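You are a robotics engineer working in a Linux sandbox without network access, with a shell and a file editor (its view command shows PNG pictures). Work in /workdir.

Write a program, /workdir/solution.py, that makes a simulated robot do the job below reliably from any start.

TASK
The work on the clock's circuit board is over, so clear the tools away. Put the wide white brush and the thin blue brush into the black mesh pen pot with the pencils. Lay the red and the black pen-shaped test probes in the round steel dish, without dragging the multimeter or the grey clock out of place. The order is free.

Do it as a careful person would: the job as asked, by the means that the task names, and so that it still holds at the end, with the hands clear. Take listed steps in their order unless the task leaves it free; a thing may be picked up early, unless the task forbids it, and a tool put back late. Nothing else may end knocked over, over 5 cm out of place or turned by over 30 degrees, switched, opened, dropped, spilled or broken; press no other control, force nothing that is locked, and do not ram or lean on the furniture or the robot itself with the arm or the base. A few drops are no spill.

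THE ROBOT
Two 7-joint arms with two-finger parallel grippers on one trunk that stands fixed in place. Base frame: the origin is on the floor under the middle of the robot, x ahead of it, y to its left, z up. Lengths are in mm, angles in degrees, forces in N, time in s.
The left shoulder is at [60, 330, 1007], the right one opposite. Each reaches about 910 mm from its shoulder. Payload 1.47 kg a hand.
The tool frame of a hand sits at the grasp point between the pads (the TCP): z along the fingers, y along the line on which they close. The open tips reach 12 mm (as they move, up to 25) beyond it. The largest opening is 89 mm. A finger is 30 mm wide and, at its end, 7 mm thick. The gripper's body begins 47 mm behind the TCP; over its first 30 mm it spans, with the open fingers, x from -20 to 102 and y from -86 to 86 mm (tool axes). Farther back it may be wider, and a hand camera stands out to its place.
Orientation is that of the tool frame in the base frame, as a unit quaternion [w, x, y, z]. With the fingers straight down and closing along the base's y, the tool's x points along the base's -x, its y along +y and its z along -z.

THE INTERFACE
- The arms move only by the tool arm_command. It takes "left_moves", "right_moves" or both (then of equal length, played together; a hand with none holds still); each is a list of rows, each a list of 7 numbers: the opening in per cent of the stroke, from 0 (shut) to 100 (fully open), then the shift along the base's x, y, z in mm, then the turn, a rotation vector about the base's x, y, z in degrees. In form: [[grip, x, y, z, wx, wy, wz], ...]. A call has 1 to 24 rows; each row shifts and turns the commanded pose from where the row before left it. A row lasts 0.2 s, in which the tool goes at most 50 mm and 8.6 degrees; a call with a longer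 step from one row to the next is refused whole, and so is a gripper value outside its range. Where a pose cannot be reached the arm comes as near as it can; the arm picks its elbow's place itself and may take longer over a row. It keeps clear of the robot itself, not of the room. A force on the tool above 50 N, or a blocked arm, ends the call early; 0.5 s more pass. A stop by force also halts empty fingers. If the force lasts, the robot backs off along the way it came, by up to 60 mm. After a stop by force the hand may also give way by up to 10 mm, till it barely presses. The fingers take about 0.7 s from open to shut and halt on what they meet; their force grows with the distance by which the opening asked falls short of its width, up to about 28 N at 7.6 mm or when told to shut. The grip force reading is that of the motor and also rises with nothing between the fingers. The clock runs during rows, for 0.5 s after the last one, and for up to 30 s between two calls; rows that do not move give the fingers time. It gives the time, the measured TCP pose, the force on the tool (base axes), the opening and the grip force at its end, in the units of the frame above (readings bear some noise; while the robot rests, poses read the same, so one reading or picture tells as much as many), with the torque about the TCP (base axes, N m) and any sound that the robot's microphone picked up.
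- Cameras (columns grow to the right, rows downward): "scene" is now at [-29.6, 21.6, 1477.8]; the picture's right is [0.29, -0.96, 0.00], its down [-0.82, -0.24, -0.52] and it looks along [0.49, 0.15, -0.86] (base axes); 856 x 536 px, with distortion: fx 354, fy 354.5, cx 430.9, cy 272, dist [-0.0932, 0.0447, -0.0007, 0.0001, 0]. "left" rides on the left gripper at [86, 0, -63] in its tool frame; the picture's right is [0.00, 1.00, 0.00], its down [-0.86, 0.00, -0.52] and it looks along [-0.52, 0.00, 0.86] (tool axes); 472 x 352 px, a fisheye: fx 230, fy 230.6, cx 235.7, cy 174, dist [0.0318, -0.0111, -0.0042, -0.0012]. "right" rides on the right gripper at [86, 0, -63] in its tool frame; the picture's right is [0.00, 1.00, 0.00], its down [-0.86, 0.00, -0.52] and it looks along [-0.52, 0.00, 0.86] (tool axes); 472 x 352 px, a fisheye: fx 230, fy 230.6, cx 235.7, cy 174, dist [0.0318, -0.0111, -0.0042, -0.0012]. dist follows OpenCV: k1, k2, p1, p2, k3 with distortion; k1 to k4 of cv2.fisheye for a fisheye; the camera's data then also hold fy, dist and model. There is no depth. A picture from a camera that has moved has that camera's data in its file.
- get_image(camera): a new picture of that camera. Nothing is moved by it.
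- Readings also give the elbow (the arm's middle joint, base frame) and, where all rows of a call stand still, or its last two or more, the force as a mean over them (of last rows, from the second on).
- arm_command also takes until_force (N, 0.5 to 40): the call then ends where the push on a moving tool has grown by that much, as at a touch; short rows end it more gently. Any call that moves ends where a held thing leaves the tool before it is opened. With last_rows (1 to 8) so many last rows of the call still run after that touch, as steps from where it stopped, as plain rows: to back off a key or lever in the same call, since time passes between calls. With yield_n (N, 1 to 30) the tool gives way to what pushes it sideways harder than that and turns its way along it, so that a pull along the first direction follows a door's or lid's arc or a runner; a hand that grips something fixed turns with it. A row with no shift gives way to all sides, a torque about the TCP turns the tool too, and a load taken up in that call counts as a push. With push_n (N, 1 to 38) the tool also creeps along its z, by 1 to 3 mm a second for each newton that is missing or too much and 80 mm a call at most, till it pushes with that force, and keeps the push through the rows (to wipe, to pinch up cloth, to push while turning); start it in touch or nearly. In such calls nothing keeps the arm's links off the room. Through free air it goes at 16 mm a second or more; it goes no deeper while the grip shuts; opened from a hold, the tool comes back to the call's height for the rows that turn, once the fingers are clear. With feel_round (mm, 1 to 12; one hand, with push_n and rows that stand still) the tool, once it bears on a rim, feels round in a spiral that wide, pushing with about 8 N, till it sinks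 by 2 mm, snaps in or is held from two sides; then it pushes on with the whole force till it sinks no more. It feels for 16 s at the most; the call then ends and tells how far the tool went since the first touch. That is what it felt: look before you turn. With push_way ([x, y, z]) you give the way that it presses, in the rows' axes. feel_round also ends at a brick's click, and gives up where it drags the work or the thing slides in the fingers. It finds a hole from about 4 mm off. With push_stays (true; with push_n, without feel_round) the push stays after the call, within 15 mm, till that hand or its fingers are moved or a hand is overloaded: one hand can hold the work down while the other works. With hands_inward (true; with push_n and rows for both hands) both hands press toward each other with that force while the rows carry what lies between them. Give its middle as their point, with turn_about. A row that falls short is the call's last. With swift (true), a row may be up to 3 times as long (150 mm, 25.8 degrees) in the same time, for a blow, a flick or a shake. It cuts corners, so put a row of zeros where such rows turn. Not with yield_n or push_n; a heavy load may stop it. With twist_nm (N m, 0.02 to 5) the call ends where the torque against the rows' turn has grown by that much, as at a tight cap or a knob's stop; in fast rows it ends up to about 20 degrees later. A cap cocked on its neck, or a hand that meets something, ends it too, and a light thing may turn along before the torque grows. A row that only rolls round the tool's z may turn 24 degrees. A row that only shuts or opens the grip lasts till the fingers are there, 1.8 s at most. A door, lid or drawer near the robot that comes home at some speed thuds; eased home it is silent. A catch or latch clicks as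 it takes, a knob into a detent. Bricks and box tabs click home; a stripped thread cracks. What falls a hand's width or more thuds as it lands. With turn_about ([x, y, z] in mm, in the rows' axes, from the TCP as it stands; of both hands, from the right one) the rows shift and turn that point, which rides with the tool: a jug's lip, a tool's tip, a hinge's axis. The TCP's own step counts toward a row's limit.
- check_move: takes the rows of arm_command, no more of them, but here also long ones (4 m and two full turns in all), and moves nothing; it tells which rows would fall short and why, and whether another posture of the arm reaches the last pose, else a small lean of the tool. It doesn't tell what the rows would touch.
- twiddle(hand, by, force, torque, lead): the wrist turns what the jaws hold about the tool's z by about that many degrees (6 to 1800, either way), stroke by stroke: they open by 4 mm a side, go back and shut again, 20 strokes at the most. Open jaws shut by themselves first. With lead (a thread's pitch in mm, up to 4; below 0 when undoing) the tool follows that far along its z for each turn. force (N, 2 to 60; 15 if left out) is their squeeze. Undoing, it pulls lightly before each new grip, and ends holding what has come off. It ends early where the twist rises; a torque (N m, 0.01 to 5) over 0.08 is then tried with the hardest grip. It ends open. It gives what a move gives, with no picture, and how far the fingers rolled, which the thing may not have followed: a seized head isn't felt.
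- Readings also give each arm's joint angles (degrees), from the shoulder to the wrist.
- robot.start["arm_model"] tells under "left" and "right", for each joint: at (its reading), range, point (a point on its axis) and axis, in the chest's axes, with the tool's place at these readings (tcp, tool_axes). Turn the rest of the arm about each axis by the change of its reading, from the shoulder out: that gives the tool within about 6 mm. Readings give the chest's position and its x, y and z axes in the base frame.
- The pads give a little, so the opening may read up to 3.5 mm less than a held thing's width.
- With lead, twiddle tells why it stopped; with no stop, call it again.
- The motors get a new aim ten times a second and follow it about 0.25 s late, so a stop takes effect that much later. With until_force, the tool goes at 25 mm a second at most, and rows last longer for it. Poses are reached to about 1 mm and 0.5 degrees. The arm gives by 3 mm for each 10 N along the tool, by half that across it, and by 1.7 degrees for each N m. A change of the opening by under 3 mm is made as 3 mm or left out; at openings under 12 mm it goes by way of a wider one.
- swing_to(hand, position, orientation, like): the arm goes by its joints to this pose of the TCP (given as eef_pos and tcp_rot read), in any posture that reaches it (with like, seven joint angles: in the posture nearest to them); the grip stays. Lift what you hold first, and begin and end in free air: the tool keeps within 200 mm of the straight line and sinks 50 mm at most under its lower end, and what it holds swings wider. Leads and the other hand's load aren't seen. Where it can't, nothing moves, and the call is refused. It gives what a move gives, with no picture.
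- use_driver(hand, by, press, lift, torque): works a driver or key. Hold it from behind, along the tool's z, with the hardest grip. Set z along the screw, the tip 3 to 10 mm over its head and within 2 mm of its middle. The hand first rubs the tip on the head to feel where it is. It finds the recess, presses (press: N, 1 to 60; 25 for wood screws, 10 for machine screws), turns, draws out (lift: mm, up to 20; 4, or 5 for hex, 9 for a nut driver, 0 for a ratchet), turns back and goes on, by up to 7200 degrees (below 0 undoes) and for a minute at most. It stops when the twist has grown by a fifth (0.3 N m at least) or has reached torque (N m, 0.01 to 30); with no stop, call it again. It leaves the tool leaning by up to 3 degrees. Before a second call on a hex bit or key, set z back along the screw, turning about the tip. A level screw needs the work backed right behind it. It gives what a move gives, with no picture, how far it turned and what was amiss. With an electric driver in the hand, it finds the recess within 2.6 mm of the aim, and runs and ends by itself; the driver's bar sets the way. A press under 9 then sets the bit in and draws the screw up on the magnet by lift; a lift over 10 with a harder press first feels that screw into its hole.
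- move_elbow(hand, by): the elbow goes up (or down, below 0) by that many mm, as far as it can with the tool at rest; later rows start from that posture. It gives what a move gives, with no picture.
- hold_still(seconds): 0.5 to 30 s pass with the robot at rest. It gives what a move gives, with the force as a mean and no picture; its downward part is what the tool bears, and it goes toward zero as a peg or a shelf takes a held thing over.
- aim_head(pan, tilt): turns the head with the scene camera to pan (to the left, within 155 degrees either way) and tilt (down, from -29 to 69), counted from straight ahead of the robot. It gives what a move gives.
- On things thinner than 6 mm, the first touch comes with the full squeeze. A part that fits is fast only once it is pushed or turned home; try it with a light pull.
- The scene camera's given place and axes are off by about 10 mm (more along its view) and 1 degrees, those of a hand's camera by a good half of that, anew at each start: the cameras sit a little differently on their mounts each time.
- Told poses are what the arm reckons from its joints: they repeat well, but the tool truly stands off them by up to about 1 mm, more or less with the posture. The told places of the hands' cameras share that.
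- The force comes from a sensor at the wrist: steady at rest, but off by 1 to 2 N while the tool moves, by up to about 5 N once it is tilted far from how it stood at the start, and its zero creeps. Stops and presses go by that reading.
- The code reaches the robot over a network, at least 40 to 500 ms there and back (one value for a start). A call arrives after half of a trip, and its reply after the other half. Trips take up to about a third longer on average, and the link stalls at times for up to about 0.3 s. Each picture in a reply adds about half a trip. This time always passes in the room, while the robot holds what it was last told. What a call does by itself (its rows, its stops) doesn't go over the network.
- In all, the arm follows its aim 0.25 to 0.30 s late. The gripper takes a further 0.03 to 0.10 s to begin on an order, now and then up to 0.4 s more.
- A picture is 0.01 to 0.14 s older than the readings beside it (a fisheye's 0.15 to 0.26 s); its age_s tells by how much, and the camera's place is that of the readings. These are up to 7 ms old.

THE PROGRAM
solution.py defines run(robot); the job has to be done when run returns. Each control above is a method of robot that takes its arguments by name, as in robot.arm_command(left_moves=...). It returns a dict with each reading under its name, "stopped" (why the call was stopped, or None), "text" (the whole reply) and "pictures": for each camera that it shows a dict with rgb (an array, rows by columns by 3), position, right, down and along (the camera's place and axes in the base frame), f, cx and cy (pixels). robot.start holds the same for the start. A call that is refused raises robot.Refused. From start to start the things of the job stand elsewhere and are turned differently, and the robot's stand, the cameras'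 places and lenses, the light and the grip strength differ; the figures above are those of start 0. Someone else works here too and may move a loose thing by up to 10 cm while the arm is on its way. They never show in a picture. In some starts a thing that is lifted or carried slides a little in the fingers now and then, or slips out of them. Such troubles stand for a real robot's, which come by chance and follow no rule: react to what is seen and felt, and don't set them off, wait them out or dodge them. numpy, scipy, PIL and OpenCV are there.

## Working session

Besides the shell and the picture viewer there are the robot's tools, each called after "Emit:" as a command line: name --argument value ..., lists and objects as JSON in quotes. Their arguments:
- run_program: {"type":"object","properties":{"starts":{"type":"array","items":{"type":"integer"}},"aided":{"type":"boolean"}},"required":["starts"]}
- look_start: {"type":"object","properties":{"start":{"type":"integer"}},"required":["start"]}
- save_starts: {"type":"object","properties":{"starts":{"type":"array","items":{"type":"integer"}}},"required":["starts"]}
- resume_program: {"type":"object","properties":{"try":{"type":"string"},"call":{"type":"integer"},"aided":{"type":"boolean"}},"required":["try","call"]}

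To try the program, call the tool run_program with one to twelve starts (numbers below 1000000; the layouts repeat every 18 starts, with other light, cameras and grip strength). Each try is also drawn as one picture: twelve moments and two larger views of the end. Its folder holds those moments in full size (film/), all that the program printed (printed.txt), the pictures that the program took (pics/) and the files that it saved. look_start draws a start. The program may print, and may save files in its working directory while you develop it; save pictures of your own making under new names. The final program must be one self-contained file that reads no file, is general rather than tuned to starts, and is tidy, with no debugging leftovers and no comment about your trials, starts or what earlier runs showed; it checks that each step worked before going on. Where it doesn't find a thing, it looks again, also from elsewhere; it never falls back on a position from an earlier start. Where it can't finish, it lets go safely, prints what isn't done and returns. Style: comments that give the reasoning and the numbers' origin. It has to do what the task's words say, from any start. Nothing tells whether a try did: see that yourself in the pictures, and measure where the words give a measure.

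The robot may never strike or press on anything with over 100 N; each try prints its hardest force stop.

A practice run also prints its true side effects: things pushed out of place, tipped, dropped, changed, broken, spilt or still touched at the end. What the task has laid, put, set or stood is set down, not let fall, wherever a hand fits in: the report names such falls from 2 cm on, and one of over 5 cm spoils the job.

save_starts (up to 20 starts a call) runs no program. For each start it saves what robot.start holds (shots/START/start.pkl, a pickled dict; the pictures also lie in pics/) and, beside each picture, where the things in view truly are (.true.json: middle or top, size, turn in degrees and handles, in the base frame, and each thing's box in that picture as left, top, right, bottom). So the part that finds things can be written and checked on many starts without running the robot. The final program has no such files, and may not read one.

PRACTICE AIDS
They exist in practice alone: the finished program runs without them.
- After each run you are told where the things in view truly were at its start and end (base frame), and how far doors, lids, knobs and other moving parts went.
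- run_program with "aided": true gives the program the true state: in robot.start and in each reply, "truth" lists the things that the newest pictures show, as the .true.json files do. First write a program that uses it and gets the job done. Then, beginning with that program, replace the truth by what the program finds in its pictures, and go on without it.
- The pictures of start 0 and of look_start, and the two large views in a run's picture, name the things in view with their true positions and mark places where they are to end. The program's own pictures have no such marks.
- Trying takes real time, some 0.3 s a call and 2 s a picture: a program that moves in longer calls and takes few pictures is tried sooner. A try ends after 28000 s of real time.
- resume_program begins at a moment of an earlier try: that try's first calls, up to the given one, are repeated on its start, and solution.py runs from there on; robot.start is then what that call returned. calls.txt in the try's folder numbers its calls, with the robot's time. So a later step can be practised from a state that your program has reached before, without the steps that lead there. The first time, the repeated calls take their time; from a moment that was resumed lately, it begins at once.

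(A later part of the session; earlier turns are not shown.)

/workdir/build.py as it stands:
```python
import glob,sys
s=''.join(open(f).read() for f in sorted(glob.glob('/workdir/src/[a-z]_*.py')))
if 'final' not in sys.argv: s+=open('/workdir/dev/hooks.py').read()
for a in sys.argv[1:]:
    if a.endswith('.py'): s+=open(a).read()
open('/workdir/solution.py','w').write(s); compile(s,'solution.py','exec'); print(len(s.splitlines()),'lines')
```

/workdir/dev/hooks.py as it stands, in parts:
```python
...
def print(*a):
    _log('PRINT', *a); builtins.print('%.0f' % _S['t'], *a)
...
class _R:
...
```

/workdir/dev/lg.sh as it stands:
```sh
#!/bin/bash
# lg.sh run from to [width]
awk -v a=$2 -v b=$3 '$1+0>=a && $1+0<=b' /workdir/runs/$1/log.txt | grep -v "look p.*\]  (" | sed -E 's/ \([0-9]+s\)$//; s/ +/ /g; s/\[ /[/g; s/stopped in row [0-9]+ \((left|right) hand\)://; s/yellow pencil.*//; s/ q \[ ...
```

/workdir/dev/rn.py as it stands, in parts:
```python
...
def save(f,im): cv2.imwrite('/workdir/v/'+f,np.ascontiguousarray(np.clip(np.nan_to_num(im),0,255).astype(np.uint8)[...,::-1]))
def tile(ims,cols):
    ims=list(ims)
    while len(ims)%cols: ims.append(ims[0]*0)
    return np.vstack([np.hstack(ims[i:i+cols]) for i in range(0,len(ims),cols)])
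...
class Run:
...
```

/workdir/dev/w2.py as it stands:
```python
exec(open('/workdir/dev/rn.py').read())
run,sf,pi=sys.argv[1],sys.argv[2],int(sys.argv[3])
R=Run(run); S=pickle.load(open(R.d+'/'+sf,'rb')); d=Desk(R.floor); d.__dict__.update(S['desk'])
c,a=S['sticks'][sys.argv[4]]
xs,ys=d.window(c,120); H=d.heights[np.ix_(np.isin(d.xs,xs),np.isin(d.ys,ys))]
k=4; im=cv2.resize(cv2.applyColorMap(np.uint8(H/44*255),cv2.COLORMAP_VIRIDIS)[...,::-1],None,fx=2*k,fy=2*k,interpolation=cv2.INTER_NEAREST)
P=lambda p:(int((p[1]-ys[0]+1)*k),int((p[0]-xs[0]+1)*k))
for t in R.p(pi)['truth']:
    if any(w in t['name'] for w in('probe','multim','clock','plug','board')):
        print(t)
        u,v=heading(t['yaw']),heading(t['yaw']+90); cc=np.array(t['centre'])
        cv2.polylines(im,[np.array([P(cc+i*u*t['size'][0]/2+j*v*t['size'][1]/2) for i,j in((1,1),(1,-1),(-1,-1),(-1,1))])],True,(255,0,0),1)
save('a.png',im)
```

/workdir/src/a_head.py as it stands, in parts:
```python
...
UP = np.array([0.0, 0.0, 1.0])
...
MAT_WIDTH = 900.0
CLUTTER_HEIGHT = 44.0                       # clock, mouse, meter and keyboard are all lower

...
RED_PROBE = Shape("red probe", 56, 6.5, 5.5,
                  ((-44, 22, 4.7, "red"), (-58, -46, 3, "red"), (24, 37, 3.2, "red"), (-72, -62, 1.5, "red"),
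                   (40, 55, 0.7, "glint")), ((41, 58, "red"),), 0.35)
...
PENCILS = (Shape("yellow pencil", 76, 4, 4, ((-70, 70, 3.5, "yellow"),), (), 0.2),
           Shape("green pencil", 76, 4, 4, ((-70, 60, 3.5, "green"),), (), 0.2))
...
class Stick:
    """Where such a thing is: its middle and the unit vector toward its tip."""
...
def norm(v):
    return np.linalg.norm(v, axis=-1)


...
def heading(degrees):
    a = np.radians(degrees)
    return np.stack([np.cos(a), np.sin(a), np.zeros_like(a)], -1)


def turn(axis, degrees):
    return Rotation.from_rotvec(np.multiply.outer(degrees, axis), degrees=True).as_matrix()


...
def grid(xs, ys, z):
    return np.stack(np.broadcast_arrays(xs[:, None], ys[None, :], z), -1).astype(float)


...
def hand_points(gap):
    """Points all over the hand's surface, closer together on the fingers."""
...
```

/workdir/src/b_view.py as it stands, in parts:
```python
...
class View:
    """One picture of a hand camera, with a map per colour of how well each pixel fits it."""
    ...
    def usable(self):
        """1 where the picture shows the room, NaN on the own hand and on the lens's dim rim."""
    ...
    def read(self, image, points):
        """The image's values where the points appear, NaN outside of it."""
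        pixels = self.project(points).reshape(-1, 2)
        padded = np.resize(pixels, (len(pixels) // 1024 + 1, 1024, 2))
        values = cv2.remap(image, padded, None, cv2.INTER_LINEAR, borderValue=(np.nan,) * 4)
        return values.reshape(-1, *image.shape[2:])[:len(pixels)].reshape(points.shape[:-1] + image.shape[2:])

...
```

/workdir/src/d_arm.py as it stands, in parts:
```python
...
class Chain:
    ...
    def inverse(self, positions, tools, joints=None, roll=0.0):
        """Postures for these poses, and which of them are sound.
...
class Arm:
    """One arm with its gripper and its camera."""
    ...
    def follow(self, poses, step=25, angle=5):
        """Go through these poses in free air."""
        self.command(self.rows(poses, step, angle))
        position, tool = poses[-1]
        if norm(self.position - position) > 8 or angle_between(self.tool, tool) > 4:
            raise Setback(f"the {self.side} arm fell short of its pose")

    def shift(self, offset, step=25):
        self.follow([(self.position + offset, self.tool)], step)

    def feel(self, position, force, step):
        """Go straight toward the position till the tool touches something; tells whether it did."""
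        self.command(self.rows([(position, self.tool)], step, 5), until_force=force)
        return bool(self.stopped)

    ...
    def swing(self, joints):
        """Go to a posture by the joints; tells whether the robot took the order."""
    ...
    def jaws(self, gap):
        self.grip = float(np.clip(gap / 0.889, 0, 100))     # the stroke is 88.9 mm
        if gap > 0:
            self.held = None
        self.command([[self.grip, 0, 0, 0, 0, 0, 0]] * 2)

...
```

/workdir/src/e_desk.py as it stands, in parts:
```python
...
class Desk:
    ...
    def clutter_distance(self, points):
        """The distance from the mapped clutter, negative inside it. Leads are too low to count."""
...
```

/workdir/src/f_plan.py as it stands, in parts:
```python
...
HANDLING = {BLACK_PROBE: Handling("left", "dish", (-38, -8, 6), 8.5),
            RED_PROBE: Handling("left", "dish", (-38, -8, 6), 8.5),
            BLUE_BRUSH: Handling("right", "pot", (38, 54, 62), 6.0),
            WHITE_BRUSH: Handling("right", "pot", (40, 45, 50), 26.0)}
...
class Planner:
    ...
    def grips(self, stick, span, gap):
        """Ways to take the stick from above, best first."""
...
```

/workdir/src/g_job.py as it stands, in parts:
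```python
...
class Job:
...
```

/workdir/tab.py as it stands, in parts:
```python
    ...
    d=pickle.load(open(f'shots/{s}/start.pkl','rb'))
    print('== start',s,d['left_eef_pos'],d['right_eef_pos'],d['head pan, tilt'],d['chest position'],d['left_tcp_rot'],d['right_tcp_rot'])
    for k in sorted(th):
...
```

View /workdir/v/a.png

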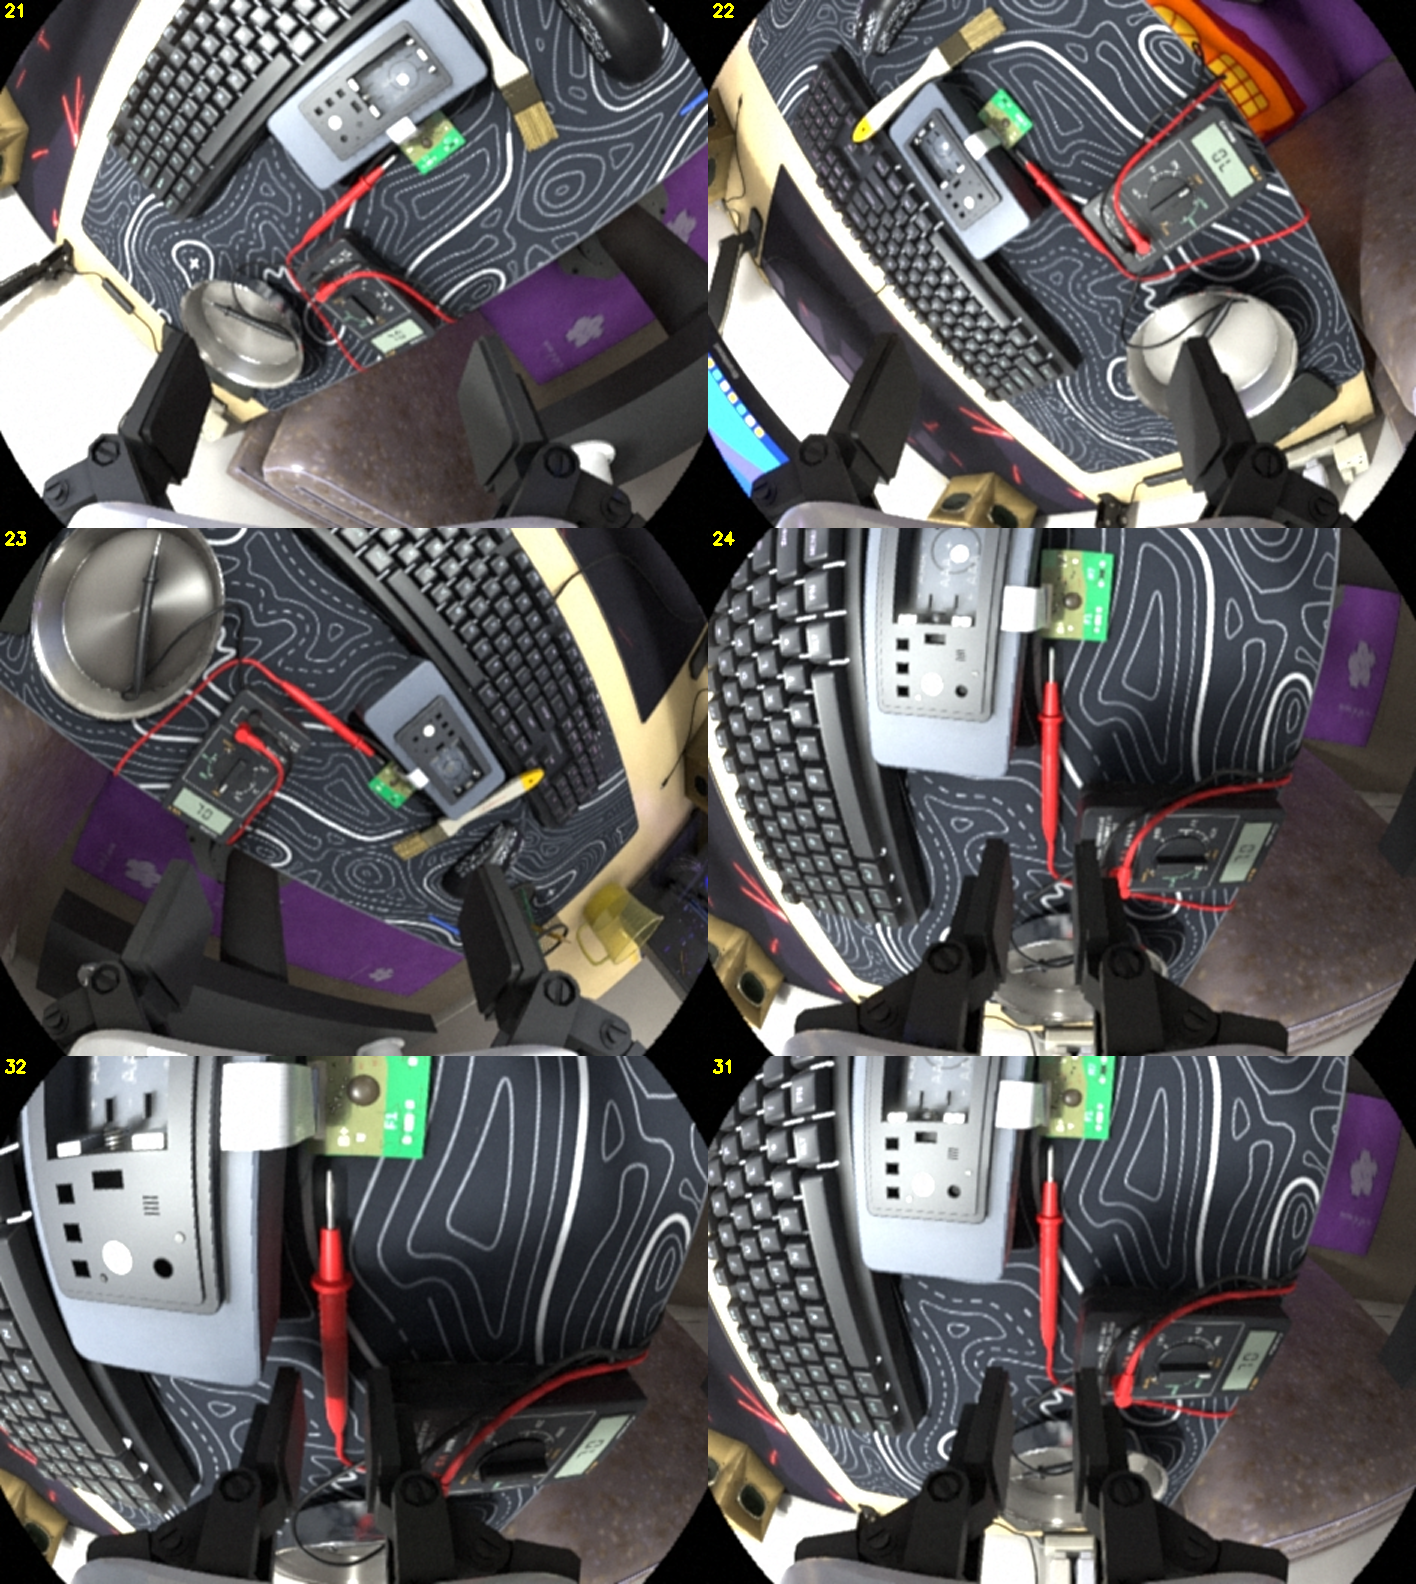

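```bash
cd /workdir && python dev/w2.py 010_start10 s0198.pkl 22 "red probe"
```

```text
{'name': 'test probe', 'centre': [607.0, 321.0, 759.0], 'size': [112.0, 13.0, 13.0], 'yaw': -88.0, 'tilt': 3, 'foot_top_z': [751.0, 767.0]}
{'name': 'test probe', 'centre': [590.0, 499.0, 774.0], 'size': [112.0, 13.0, 13.0], 'yaw': 30.0, 'tilt': 14, 'foot_top_z': [764.0, 784.0]}
{'name': 'multimeter', 'centre': [527.0, 371.0, 769.0], 'size': [68.0, 126.0, 26.0], 'yaw': 90.0, 'tilt': 2, 'foot_top_z': [753.0, 785.0]}
{'name': 'alarm clock', 'centre': [655.0, 246.0, 772.0], 'size': [150.0, 70.0, 39.0], 'yaw': -95.0, 'tilt': 0, 'foot_top_z': [753.0, 792.0]}
{'name': 'test lead plug', 'centre': [578.0, 380.0, 791.0], 'size': [21.0, 9.0, 15.0], 'yaw': 90.0, 'tilt': 2, 'foot_top_z': [783.0, 799.0]}
{'name': 'test lead plug', 'centre': [564.0, 380.0, 791.0], 'size': [21.0, 9.0, 15.0], 'yaw': 90.0, 'tilt': 2, 'foot_top_z': [783.0, 799.0]}
{'name': 'clock circuit board', 'centre': [599.0, 239.0, 757.0], 'size': [42.0, 32.0, 8.0], 'yaw': -90.0, 'tilt': 0, 'foot_top_z': [753.0, 761.0]}
```

View /workdir/v/a.png

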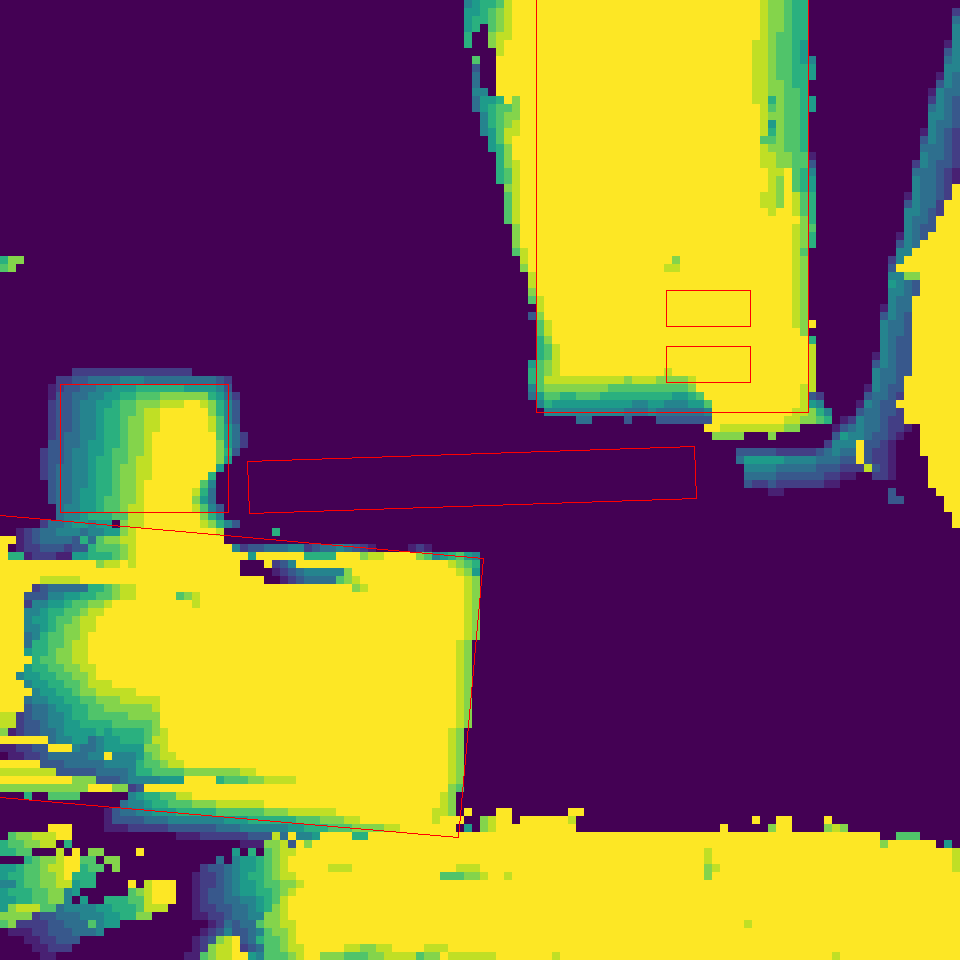

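```bash
cd /workdir && ls shots | head -3; cat >> dev/rn.py <<'EOF'

class FakeRobot:
    def __init__(s,start): s.start=pickle.load(open(f'/workdir/shots/{start%18}/start.pkl','rb'))
def load(R,sf):
    """A Job in the dumped state."""
    start=int(re.search(r'start(\d+)',R.d).group(1)); J=Job(FakeRobot(start)); S=pickle.load(open(R.d+'/'+sf,'rb'))
    J.desk.__dict__.update(S['desk']); J.desk.field=None
    by={s.name:s for s in (*HANDLING,*PENCILS)}
    J.desk.sticks={by[k]:Stick(by[k],*v,0.8) for k,v in S['sticks'].items()}
    for h,a in S['arms'].items():
        held=a.pop('held'); J.arms[h].__dict__.update(a); J.arms[h].held=held and Stick(by[held[0]],*held[1:])
    return J
EOF
cat > dev/w3.py <<'EOF'
exec(open('/workdir/dev/rn.py').read())
R=Run('010_start10'); J=load(R,'s0198.pkl'); pl=J.planners['left']; stick=J.desk.sticks[RED_PROBE]
for gap in (21.5,15):
  G=pl.grips(stick,(-38,-8,6),gap)
  print(gap,len(G))
  for g in G[:4]+[g for g in G if (g.position-stick.centre)@stick.axis>4 and abs(g.tool[1,2])<.01 and g.tool[1,0]<0]:
    hand=pl.hand(g.position,g.tool,gap); cd=J.desk.clutter_distance(hand); i=cd.argmin()
    print('%.0f s %.0f'%(g.cost,(g.position-stick.centre)@stick.axis),g.tool[:,2],'cl %.1f'%cd[i],hand[i],hand_points(round(gap))[i])
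EOF
python dev/w3.py
```

```text
0
1
10
21.5 1032
148 s -6 [ 0.  0. -1.] cl -9.5 [582.52 342.85 762.33] [-15.    24.    14.95]
148 s -6 [ 0.  0. -1.] cl -9.5 [582.52 342.85 762.33] [ 15.   -24.    14.95]
148 s -13 [-0.    0.07 -1.  ] cl -10.9 [582.23 350.74 764.4 ] [-15.    24.    14.95]
148 s -13 [-0.    0.07 -1.  ] cl -10.9 [582.23 350.74 764.4 ] [ 15.   -24.    14.95]
153 s 6 [ 0.  0. -1.] cl -9.0 [632.04 302.65 781.18] [ 15.  -24.   -3.9]
155 s 6 [-0.07 -0.   -1.  ] cl -10.6 [633.69 302.71 785.38] [ 15.   -24.    -8.62]
156 s 6 [ 0.07  0.   -1.  ] cl -8.9 [631.91 302.64 765.22] [ 15.   -24.    14.95]
161 s 6 [-0.14 -0.01 -0.99] cl -11.9 [635.22 302.77 784.7 ] [ 15.   -24.    -8.62]
163 s 6 [ 0.14  0.01 -0.99] cl -8.7 [631.67 302.63 768.04] [ 15.   -24.    14.95]
178 s 6 [-0.24 -0.01 -0.97] cl -13.6 [637.26 302.84 783.39] [ 15.   -24.    -8.62]
186 s 6 [ 0.24  0.01 -0.97] cl -8.1 [631.09 302.61 772.13] [ 15.   -24.    14.95]
15 1224
127 s -3 [ 0.07 -0.07 -1.  ] cl -5.0 [628.05 310.61 766.91] [ 15.   -20.5   14.85]
127 s -3 [ 0.07 -0.07 -1.  ] cl -5.0 [628.05 310.61 766.91] [-15.    20.5   14.85]
128 s -2 [ 0.07  0.   -1.  ] cl -5.1 [628.13 310.51 764.85] [ 15.   -20.5   14.85]
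128 s -2 [ 0.07  0.   -1.  ] cl -5.1 [628.13 310.51 764.85] [-15.    20.5   14.85]
138 s 6 [ 0.07  0.   -1.  ] cl -5.4 [628.42 302.51 764.85] [ 15.   -20.5   14.85]
138 s 6 [ 0.  0. -1.] cl -5.5 [628.54 302.52 786.01] [ 15.   -20.5   -8.73]
140 s 6 [ 0.14  0.01 -0.99] cl -5.2 [628.2  302.51 767.21] [ 15.   -20.5   14.85]
150 s 6 [-0.07 -0.   -1.  ] cl -7.4 [630.53 302.59 790.21] [ 15.   -20.5  -13.44]
152 s 6 [ 0.24  0.01 -0.97] cl -4.7 [627.69 302.49 770.6 ] [ 15.   -20.5   14.85]
158 s 6 [-0.14 -0.01 -0.99] cl -8.9 [632.41 302.66 789.51] [ 15.   -20.5  -13.44]
177 s 6 [-0.24 -0.01 -0.97] cl -10.9 [633.87 302.72 783.55] [ 15.   -20.5   -8.73]
```

```bash
cd /workdir && cat > dev/e6.py <<'EOF'

def run(robot):
    robot = _R(robot)
    arm = Arm(robot, 'right')
    def out(*a):
        with open('exp.txt', 'a') as f: builtins.print(*a, file=f)
    tool = turn(UP, -90.) @ np.diag([-1.0, 1, -1])
    arm.swing(arm.chain.inverse(np.array([[440, -20, 900.]]), tool[None])[0][0])
    arm.jaws(16); out('gap', arm.gap, arm.tool[:, 1])
    arm.follow([(np.array([440, -20, 790.]), tool)])
    for x in list(range(446, 418, -1)) + list(range(418, 380, -3)):
        arm.follow([(np.array([x, -20, arm.position[2]]), tool)])
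        hit = arm.feel(np.array([x, -20, 708.]), 1.5, 2)
        out(x, hit, arm.position, arm.reply['right_contact_force'])
        arm.shift(UP * 4)
    arm.shift(UP * 120)
EOF
python build.py dev/e6.py
```

```text
1612 lines
```

Emit:
run_program --starts '[0]' --aided true

```text
start 0: the program ran to its end; ended at 174 s after 127 calls; force stops 0; side effects: none; picture: runs/012_start0/film.png
truly, at the start (base frame, mm): flat brush middle [629.0, 106.0, 774.0], turned 171.0 degrees; pen pot middle [534.0, -165.0, 802.0], turned -149.0 degrees; fine brush middle [641.0, -207.0, 756.0], turned 88.0 degrees; test probe middle [607.0, 271.0, 759.0], turned -88.0 degrees; steel parts dish middle [572.0, 444.0, 774.0], turned -84.0 degrees; test probe middle [739.0, 515.0, 759.0], turned 97.0 degrees; multimeter middle [490.0, 263.0, 766.0], turned -172.0 degrees; alarm clock middle [655.0, 196.0, 772.0], turned -95.0 degrees; test lead plug middle [477.0, 299.0, 787.0], turned -172.0 degrees; test lead plug middle [475.0, 313.0, 787.0], turned -172.0 degrees; range dial middle [490.0, 267.0, 783.0], turned to 135.0 degrees (shut 0.0, open 270.0); test lead middle [531.0, 313.0, 740.0]; ribbon cable middle [617.0, 196.0, 777.0], its own corners [[614.0, 204.0, 762.0], [614.0, 187.0, 762.0], [627.0, 187.0, 788.0], [628.0, 204.0, 788.0]], 53% lying open; test lead middle [473.0, 361.0, 694.0]; clock circuit board middle [599.0, 189.0, 757.0], turned -90.0 degrees; short pencil middle [542.0, -155.0, 823.0], turned -149.0 degrees
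truly, at the end (base frame, mm): flat brush middle [629.0, 106.0, 774.0], turned 171.0 degrees; pen pot middle [534.0, -165.0, 802.0], turned -149.0 degrees; fine brush middle [641.0, -207.0, 756.0], turned 88.0 degrees; test probe middle [607.0, 271.0, 759.0], turned -88.0 degrees; steel parts dish middle [572.0, 444.0, 774.0], turned -84.0 degrees; test probe middle [739.0, 515.0, 759.0], turned 97.0 degrees; multimeter middle [490.0, 263.0, 766.0], turned -172.0 degrees; alarm clock middle [655.0, 196.0, 772.0], turned -95.0 degrees; short pencil middle [542.0, -155.0, 823.0], turned -149.0 degrees; short pencil middle [526.0, -175.0, 823.0], turned -149.0 degrees; computer mouse middle [597.0, 11.0, 773.0], turned -91.0 degrees; back thumb button middle [600.0, 40.0, 774.0], slid to -0.0 (shut 0.0, open 1.0); forward thumb button middle [616.0, 40.0, 774.0], slid to -0.0 (shut 0.0, open 1.0); scroll wheel middle [631.0, 10.0, 777.0], turned to -0.0 degrees (shut 0.0, open 360.0); menu mouse button middle [635.0, -6.0, 775.0], slid to -0.0 (shut 0.0, open 1.0); main mouse button middle [636.0, 26.0, 775.0], slid to -0.0 (shut 0.0, open 1.0)
truly, parts that move: range dial turns from 0 (shut) to 270 (open) degrees: 135 at the start, 135 to 135 on the way, 135 at the end; menu mouse button slides from 0 (shut) to 1 (open) mm: -0 at the start, -0 to -0 on the way, -0 at the end; main mouse button slides from 0 (shut) to 1 (open) mm: -0 at the start, -0 to -0 on the way, -0 at the end; keypad period key slides from 0 (shut) to 4 (open) mm: -0 at the start, -0 to -0 on the way, -0 at the end; keypad zero key slides from 0 (shut) to 4 (open) mm: -0 at the start, -0 to -0 on the way, -0 at the end; back thumb button slides from 0 (shut) to 1 (open) mm: -0 at the start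, -0 to -0 on the way, -0 at the end; forward thumb button slides from 0 (shut) to 1 (open) mm: -0 at the start, -0 to -0 on the way, -0 at the end; scroll wheel turns from 0 (shut) to 360 (open) degrees: -0 at the start, -0 to -0 on the way, -0 at the end
```

```bash
cd /workdir && cat runs/012_start0/exp.txt
```

```text
gap 15.6 [ 1. -0.  0.]
446 True [446.1 -20.  778.1] [-0.1, 0.0, 0.7]
445 True [445.3 -20.  778.2] [0.3, 0.1, 1.1]
444 True [443.8 -19.5 778. ] [0.0, -0.2, 0.6]
443 True [442.8 -20.  778.3] [0.2, 0.5, 0.9]
442 True [442.  -20.2 778.3] [0.5, 0.1, 1.2]
441 True [440.4 -20.  778. ] [0.1, 0.1, 1.1]
440 True [439.5 -20.1 778. ] [0.4, -0.1, 1.0]
439 True [438.8 -19.9 777.9] [0.0, 0.0, 1.4]
438 True [437.9 -20.5 777.6] [0.0, -0.2, 0.7]
437 True [436.9 -19.6 776.1] [-0.1, 0.0, 0.4]
436 True [435.9 -19.9 770.4] [-0.2, 0.2, 0.9]
435 True [435.4 -19.7 770.3] [0.1, -0.3, 0.7]
434 True [434.  -20.3 770.2] [-0.1, -0.4, 0.8]
433 True [433.  -19.6 770.3] [0.1, 0.1, 0.8]
432 True [431.9 -20.1 770.4] [0.1, 0.0, 1.3]
431 True [431.2 -20.4 770.3] [0.2, -0.2, 0.7]
430 True [429.6 -20.3 737.7] [0.1, -0.3, 0.9]
429 True [429.4 -19.4 737.6] [0.1, -0.2, 0.8]
428 True [428.5 -19.8 736.5] [-0.2, -0.2, 1.0]
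427 True [427.1 -20.3 735. ] [0.0, -0.3, 0.5]
426 True [426.1 -19.8 734.2] [0.1, 0.3, 0.8]
425 True [425.  -20.1 732.9] [0.0, -0.2, 1.2]
424 True [423.8 -20.2 731.7] [-0.4, -0.4, 0.8]
423 True [423.2 -20.  731.2] [-0.1, -0.6, 0.9]
422 True [422.3 -20.3 730.1] [0.1, -0.3, 0.9]
421 True [420.6 -20.  727.9] [-0.3, -0.4, 0.9]
420 True [420.2 -20.3 728. ] [-0.2, -0.2, 1.0]
419 True [419.1 -20.9 726.8] [-0.3, -0.3, 1.0]
418 True [417.7 -20.  725.3] [-0.7, -0.4, 0.7]
415 True [414.5 -19.7 722.2] [0.1, -0.1, 0.5]
412 True [412.1 -19.5 721.1] [-0.1, -0.1, 1.3]
409 True [409.1 -19.3 720. ] [0.3, -0.2, 0.8]
406 True [406.1 -20.3 718.9] [-0.1, -0.2, 0.7]
403 True [402.9 -20.1 717.5] [0.3, -0.1, 0.9]
400 True [400.1 -19.5 716.5] [0.2, -0.2, 0.9]
397 True [397.6 -20.  715.4] [0.2, 0.2, 0.8]
394 True [393.6 -20.3 713.1] [0.4, -0.4, 0.6]
391 False [390.4 -20.  708. ] [0.6, -0.3, 0.5]
388 False [387.6 -19.8 707.6] [0.4, -0.1, 0.2]
385 False [384.9 -19.8 707.9] [0.4, -0.1, 0.9]
382 False [382. -20. 708.] [0.3, -0.3, 0.3]
```

```bash
cd /workdir && cat > dev/w4.py <<'EOF'
exec(open('/workdir/dev/rn.py').read())
import json
def boxd(p,t):
    u,v=heading(t['yaw'])[:2],heading(t['yaw']+90)[:2]; d=p[...,:2]-np.array(t['centre'][:2])
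    q=np.abs(np.stack([d@u,d@v],-1))-np.array(t['size'][:2])/2
    return norm(np.maximum(q,0))+np.minimum(q.max(-1),0)
for s in range(18):
    T={}
    for f in glob.glob(f'shots/{s}/**/*.true.json',recursive=True):
        j=json.load(open(f)); j=j if isinstance(j,list) else j.get('things',j)
        for t in j:
            if 'centre' in t and 'size' in t: T[(t['name'],tuple(t['centre']))]=t
    for r in glob.glob(f'runs/00[456]_start{s}/p*.pkl'):
        for t in pickle.load(open(r,'rb')).get('truth') or []:
            if 'centre' in t and 'size' in t: T.setdefault((t['name'],tuple(t['centre'])),t)
    T=list(T.values()); line=f'{s:2d}'
    seen=[]
    for p in [t for t in T if 'probe' in t['name']]:
        if any(norm(np.subtract(p['centre'],q))<8 for q in seen): continue
        seen.append(p['centre'])
        u,v=heading(p['yaw']),heading(p['yaw']+90); best=[]
        for a in range(-38,7,2):
            pts=np.array([np.array(p['centre'])+(a+i)*u+j*v for i in np.linspace(-15,15,7) for j in (-20.75,20.75)])
            d=[(boxd(pts,t).min(),t['name'][:6]) for t in T if any(w in t['name'] for w in('multim','alarm','keyboard'))]
            d+=[(norm(pts[:,:2]-t['centre'][:2]).min()-75.5,'dish') for t in T if 'dish' in t['name']]
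            best.append((round(min(d)[0],1),a,min(d)[1]))
        line+=f"  {np.int32(p['centre'])} y{p['yaw']:.0f} best {max(best)[0]:.1f} s{max(best)[1]} {max(best)[2]} |"
    print(line)
EOF
python dev/w4.py
```

```text
 0  [607 271 759] y-88 best 20.9 s-38 alarm  |  [739 515 759] y97 best 83.6 s6 dish |
 1  [607 271 759] y-88 best 20.9 s-38 alarm  |  [656 350 759] y-90 best 39.6 s6 dish |
 2  [557 271 759] y-88 best 20.9 s-38 alarm  |  [673 510 759] y-69 best 56.5 s-38 dish |
 3  [657 271 759] y-88 best 5.6 s-24 multim |  [705 350 759] y-90 best 39.1 s6 dish |
 4  [657 321 759] y-88 best 20.9 s-38 alarm  |  [706 400 759] y-90 best 39.6 s6 dish |
 5  [583 361 760] y97 best 18.6 s-22 multim |  [755 530 758] y-174 best 124.6 s-38 dish |
 6  [657 321 759] y-88 best 20.2 s-38 multim |  [707 400 758] y-90 best 40.1 s6 dish |
 7  [557 271 759] y-88 best 19.7 s-38 multim |  [606 350 759] y-89 best 39.9 s6 dish |
 8  [607 271 759] y-88 best 6.4 s-24 multim |  [744 452 758] y-179 best 111.6 s-38 dish |
 9  [607 271 759] y-88 best 15.8 s-34 multim |  [656 350 759] y-89 best 49.3 s6 dish |
10  [607 321 759] y-88 best 8.8 s-26 multim |  [730 588 759] y103 best 71.3 s6 dish |
11  [657 271 759] y-88 best 20.9 s-38 alarm  |  [703 350 758] y-90 best 38.2 s6 dish |
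12  [607 271 759] y-88 best 19.1 s-38 multim |  [766 501 759] y53 best 94.9 s6 dish |
13  [657 321 759] y-88 best 20.9 s-38 alarm  |  [706 400 759] y-90 best 39.6 s6 dish |
14  [557 321 759] y-88 best 20.9 s-38 alarm  |  [717 597 758] y95 best 108.2 s6 dish |
15  [557 271 759] y-88 best 20.9 s-38 alarm  |  [735 510 758] y-61 best 113.1 s6 dish |
16  [607 271 759] y-88 best 20.9 s-38 alarm  |  [656 350 759] y-89 best 39.9 s6 dish |
17  [607 271 759] y-88 best 15.8 s-34 multim |  [656 350 759] y-89 best 39.9 s6 dish |
```

```bash
cd /workdir && dev/lg.sh 010_start10 0 150 230 | grep -v "calib\|swing"; python - <<'EOF'
import pickle,glob
for f in sorted(glob.glob('/workdir/runs/010_start10/p0[0-2]*.pkl')):
    p=pickle.load(open(f,'rb'))
    print(f[-14:],p['state'].get('t'),[(t['centre'],t.get('yaw'),t.get('tilt')) for t in p['truth'] if 'multim' in t['name']])
EOF
```

```text
 4 look p000 right cam [499.7 -59.7 1090.5] flat b[629, 156, 774]y171t12 pen po[582, -79, 802]y-132t0 fine b[490, -42, 756]y-91t30 test p[607, 321, 759]y-88t4 steel [580, 510, 774]y-90t0 test p[730, 588, 759]y103t7 multim[513, 358
 67 find_home dish True [580.1 508.9 752.3] sc 0.64 n6 
 67 find_stick black probe [730.5 585.2 757.8] [-22 97 0] sc 0.65 home False
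 67 find_home dish True [580.1 508.9 752.3] sc 0.64 n6 
 67 find_stick red probe [607.2 320.8 757.8] [3 -100 0] sc 0.85 home False
 67 find_home pot True [582. -80.4 752.3] sc 0.52 n6 
 67 find_stick blue brush [489.8 -42. 756. ] [-1 -100 3] sc 0.95 home False
 67 find_home pot True [582. -80.4 752.3] sc 0.52 n6 
 67 find_stick white brush [627.8 155.4 774.1] [-96 16 -21] sc 0.71 home False
 67 survey floor 752.3 edges 448.0 -256.0 644.0
 115 find_home dish True [580.2 510.9 752.3] sc 0.72 n3 
 115 find_stick black probe [730.6 585.7 757.8] [-23 97 0] sc 0.83 home False
 115 choose_grip left dish grip 2 s -6 [730.9 579.6 778.5] z [7. 2. -100.] x [-23. 97. 0.]
 124 jaws left [697.3 594.7 983.5] gap 22.0 F [-0.3, 0.3, 0.4] 
 126 seen black probe [731. 587.5 757.8] [-23 97 0] sc 0.87 apart 1.9
 128 follow left [731.3 581.1 863.8] gap 22.0 F [-0.3, 0.2, 0.2] 
 132 feel to [731.3 581.4 798.5] left [730.6 581.3 796.7] gap 22.0 F [-0.3, 0.4, 0.4] 
 133 seen black probe [731.3 587.9 757.8] [-23 97 0] sc 0.87 apart 0.7
 135 follow left [731.8 581.8 797.5] gap 22.0 F [-0.4, 0.4, 0.4] 
 136 feel to [731.6 581.8 784.5] left [731.4 582.1 784.9] gap 22.0 F [-0.3, 0.3, 0.5] 
 139 feel to [731.6 581.8 772.5] left [731.5 582. 778.5] gap 22.0 F [-0.5, 0.5, 0.9]  the force on th
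 140 follow left [731.5 582.2 779.3] gap 22.0 F [-0.4, 0.3, 0.2] 
 141 jaws left [731.2 582.6 779.5] gap 9.3 F [-0.9, 0.3, 0.4] 
 143 follow left [731. 582.2 865.6] gap 9.3 F [-1.0, -0.1, 0.0] 
 143 pick_up held [5.1 0. 21.8] [100. 0. 0.]
 148 follow left [583.2 496.4 852.5] gap 9.3 F [-0.6, 0.3, 0.0] 
 148 carry clear 44 elbow [206.0, 396.9, 1257.0]
 150 look p017 left cam [662. 535. 915.7] test p[607, 321, 759]y-88t3 test p[589, 499, 832]y30t3 multim[527, 371, 769]y90t2
 150 find_home dish True [580.2 509.9 752.3] sc 0.81 n1 
 150 seen black probe [574.8 492.7 830.8] [87 50 0] sc 0.14 apart 16.4
 150 seen black probe [587.4 499.4 830.8] [86 50 0] sc 0.08 apart 0.8
 150 see_in_hand [5.1 0. 21.8] [100. 0. 0.] world black probe [587.8 498.7 830.8] [86 50 0] sc 0.00
p000_right.pkl 4.2 [([513.0, 358.0, 769.0], 89.0, 2)]
p001_right.pkl 7.9 [([513.0, 358.0, 769.0], 89.0, 2)]
p002_right.pkl 13.0 [([513.0, 358.0, 769.0], 89.0, 2)]
p003_right.pkl 16.4 [([513.0, 358.0, 769.0], 89.0, 2)]
p004_right.pkl 20.8 [([513.0, 358.0, 769.0], 89.0, 2)]
p005_right.pkl 24.6 [([513.0, 358.0, 769.0], 89.0, 2)]
/p006_left.pkl 35.2 [([513.0, 358.0, 769.0], 89.0, 2)]
/p007_left.pkl 39.8 [([513.0, 358.0, 769.0], 89.0, 2)]
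/p008_left.pkl 45.7 [([513.0, 358.0, 769.0], 89.0, 2)]
/p009_left.pkl 49.8 [([513.0, 358.0, 769.0], 89.0, 2)]
/p010_left.pkl 55.4 [([513.0, 358.0, 769.0], 89.0, 2)]
/p011_left.pkl 61.8 [([513.0, 358.0, 769.0], 89.0, 2)]
/p012_left.pkl 101.2 [([513.0, 358.0, 769.0], 89.0, 2)]
/p013_left.pkl 106.7 [([513.0, 358.0, 769.0], 89.0, 2)]
/p014_left.pkl 114.7 [([513.0, 358.0, 769.0], 89.0, 2)]
/p015_left.pkl 126.3 [([513.0, 358.0, 769.0], 89.0, 2)]
/p016_left.pkl 133.2 [([513.0, 358.0, 769.0], 89.0, 2)]
/p017_left.pkl 149.7 [([527.0, 371.0, 769.0], 90.0, 2)]
/p018_left.pkl 167.6 [([527.0, 371.0, 769.0], 90.0, 2)]
/p019_left.pkl 172.8 [([527.0, 371.0, 769.0], 90.0, 2)]
/p020_left.pkl 179.0 [([527.0, 371.0, 769.0], 90.0, 2)]
/p021_left.pkl 186.6 [([527.0, 371.0, 769.0], 90.0, 2)]
/p022_left.pkl 192.2 [([527.0, 371.0, 769.0], 90.0, 2)]
/p023_left.pkl 198.9 [([527.0, 371.0, 769.0], 90.0, 2)]
/p024_left.pkl 214.3 [([527.0, 371.0, 769.0], 90.0, 2)]
/p025_left.pkl 226.9 [([526.0, 371.0, 769.0], 90.0, 2)]
/p026_left.pkl 232.0 [([526.0, 371.0, 769.0], 90.0, 2)]
/p027_left.pkl 238.2 [([526.0, 371.0, 769.0], 90.0, 2)]
/p028_left.pkl 245.9 [([526.0, 371.0, 769.0], 90.0, 2)]
/p029_left.pkl 251.5 [([526.0, 371.0, 769.0], 90.0, 2)]
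```

```bash
cd /workdir && python - <<'EOF'
import pickle,glob,cv2,numpy as np
ims=[]
for n in (6,7,13,14,17,20):
    p=pickle.load(open(glob.glob(f'runs/010_start10/p{n:03d}_*')[0],'rb'))
    im=np.uint8(255*(p['rgb']/255.)**0.55); im=cv2.resize(im,None,fx=1.45,fy=1.45,interpolation=cv2.INTER_CUBIC)[...,::-1].copy()
    cv2.putText(im,str(n),(4,16),0,.55,(0,255,255),2); ims.append(im)
    print(n,[t for t in p['truth'] if t['name']=='test lead'])
cv2.imwrite('v/a.png',np.vstack([np.hstack(ims[i:i+2]) for i in (0,2,4)]))
EOF
```

```text
6 [{'name': 'test lead', 'centre': [536.0, 362.0, 744.0], 'corners': [[745.0, 526.0, 758.0], [744.0, 529.0, 757.0], [437.0, 321.0, 713.0], [441.0, 281.0, 687.0]], 'top_z': 795.0}]
7 []
13 []
14 []
17 []
20 []
```

View /workdir/v/a.png

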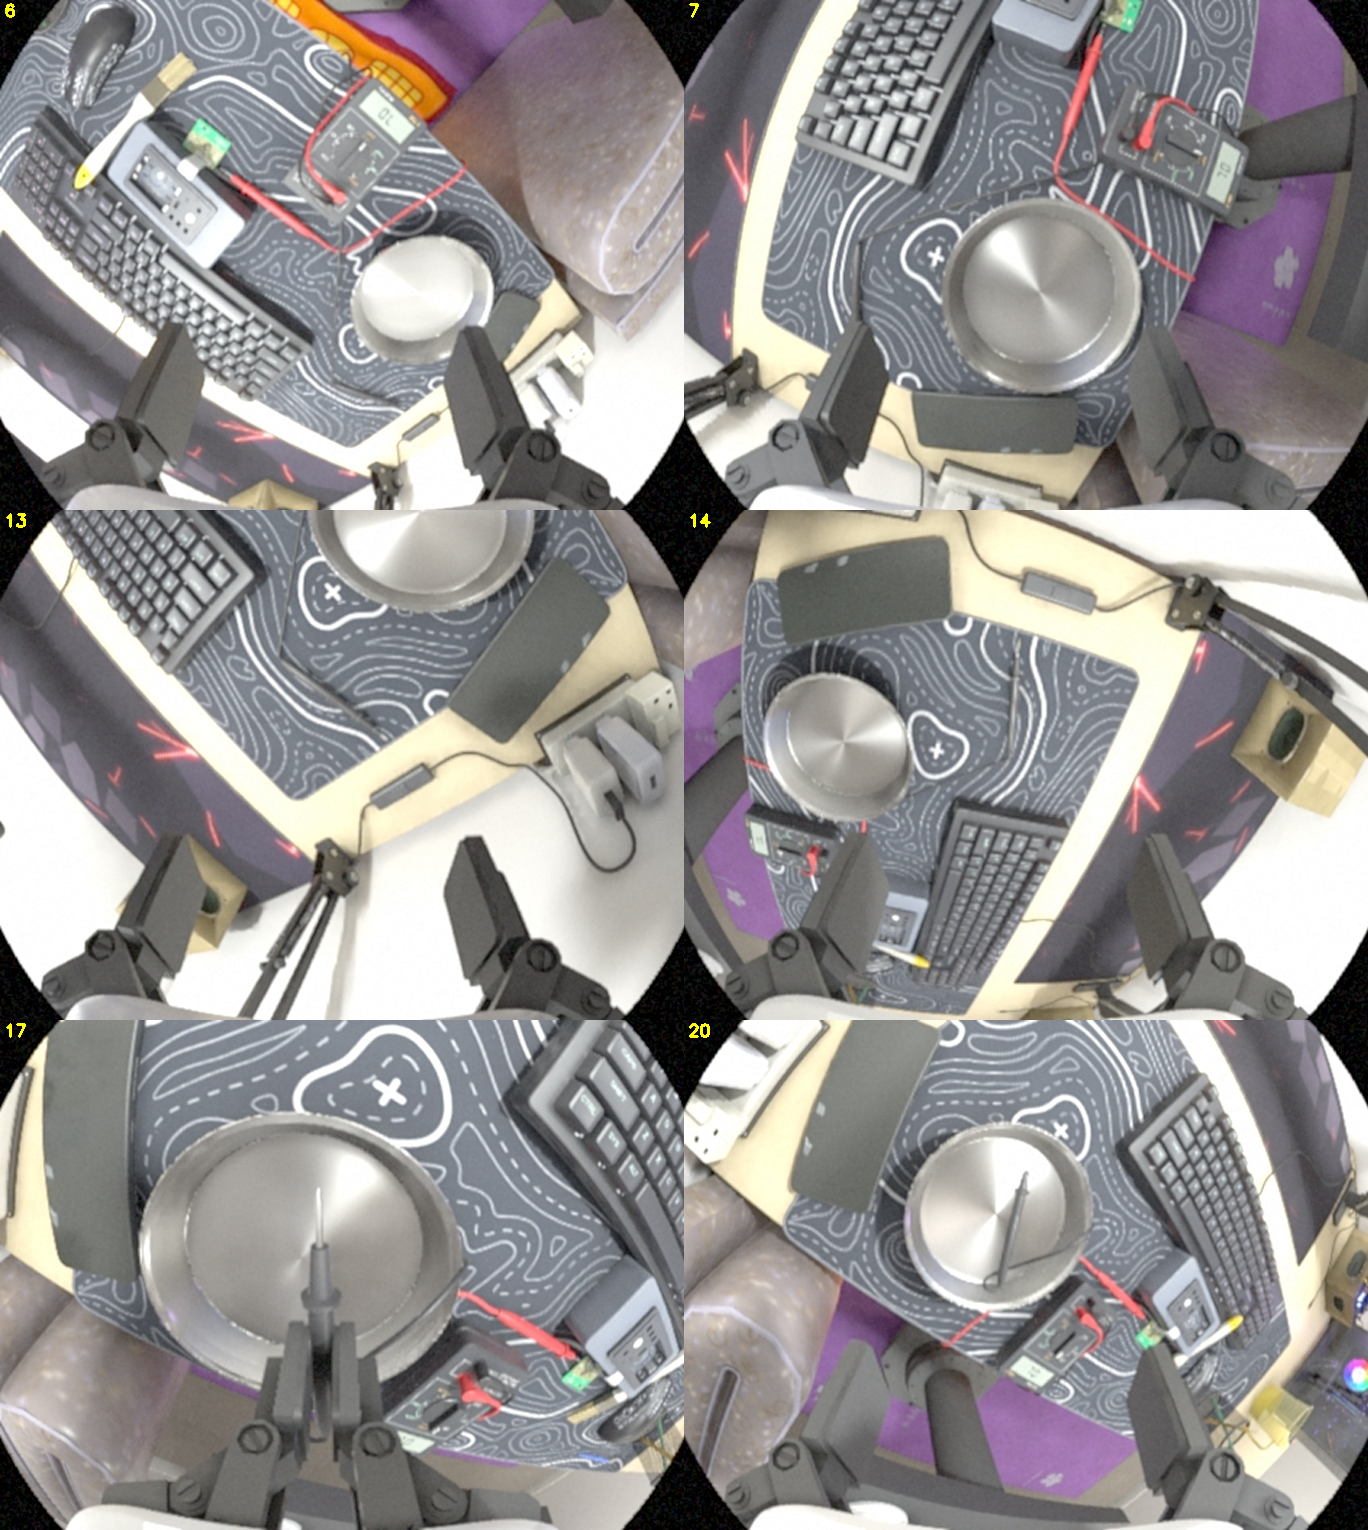

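```bash
cd /workdir && python - <<'EOF'
exec(open('/workdir/dev/rn.py').read())
ims=[]
for s in (11,12,13,14,15,16,17,5):
    fs=sorted(glob.glob(f'runs/00[456]_start{s}/p*.pkl')); P=[pickle.load(open(f,'rb')) for f in fs[5:10]]
    xs,ys=np.arange(380,860,1.0),np.arange(150,680,1.0); pl=grid(xs,ys,757.); best=np.full(pl.shape[:2],1e9); out=np.zeros(pl.shape[:2]+(3,),np.float32)
    for p in P:
        t=p['state']; q=t['left_tcp_rot']; v=View(p,np.array(t['left_eef_pos']),Rotation.from_quat([*q[1:],q[0]]).as_matrix(),t['left_finger_gap'])
        im=v.read(v.rgb*v.usable()[...,None],pl); d=norm(pl-v.position); d[np.isnan(im[...,0])]=1e9
        m=d<best; out[m]=im[m]; best[m]=d[m]
    out=255*(out/255)**0.5; out=np.ascontiguousarray(out[::-1,::-1]); cv2.putText(out,str(s),(4,20),0,.7,(255,255,0),2); ims.append(cv2.resize(out,None,fx=.85,fy=.85,interpolation=cv2.INTER_AREA))
    print(s,{(tuple(t['centre']),t['yaw'],t['tilt']) for p in P for t in p['truth'] if 'multim' in t['name']})
save('a.png',tile(ims,3))
EOF
```

```text
11 {((540.0, 284.0, 768.0), 158.0, 2)}
12 {((512.0, 270.0, 766.0), -20.0, 0)}
13 {((540.0, 336.0, 766.0), -3.0, 0)}
14 {((467.0, 276.0, 766.0), 15.0, 0)}
15 {((434.0, 269.0, 766.0), 178.0, 0)}
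16 {((511.0, 303.0, 766.0), 16.0, 0)}
17 {((531.0, 279.0, 766.0), -5.0, 0)}
5 {((510.0, 316.0, 766.0), -1.0, 0)}
```

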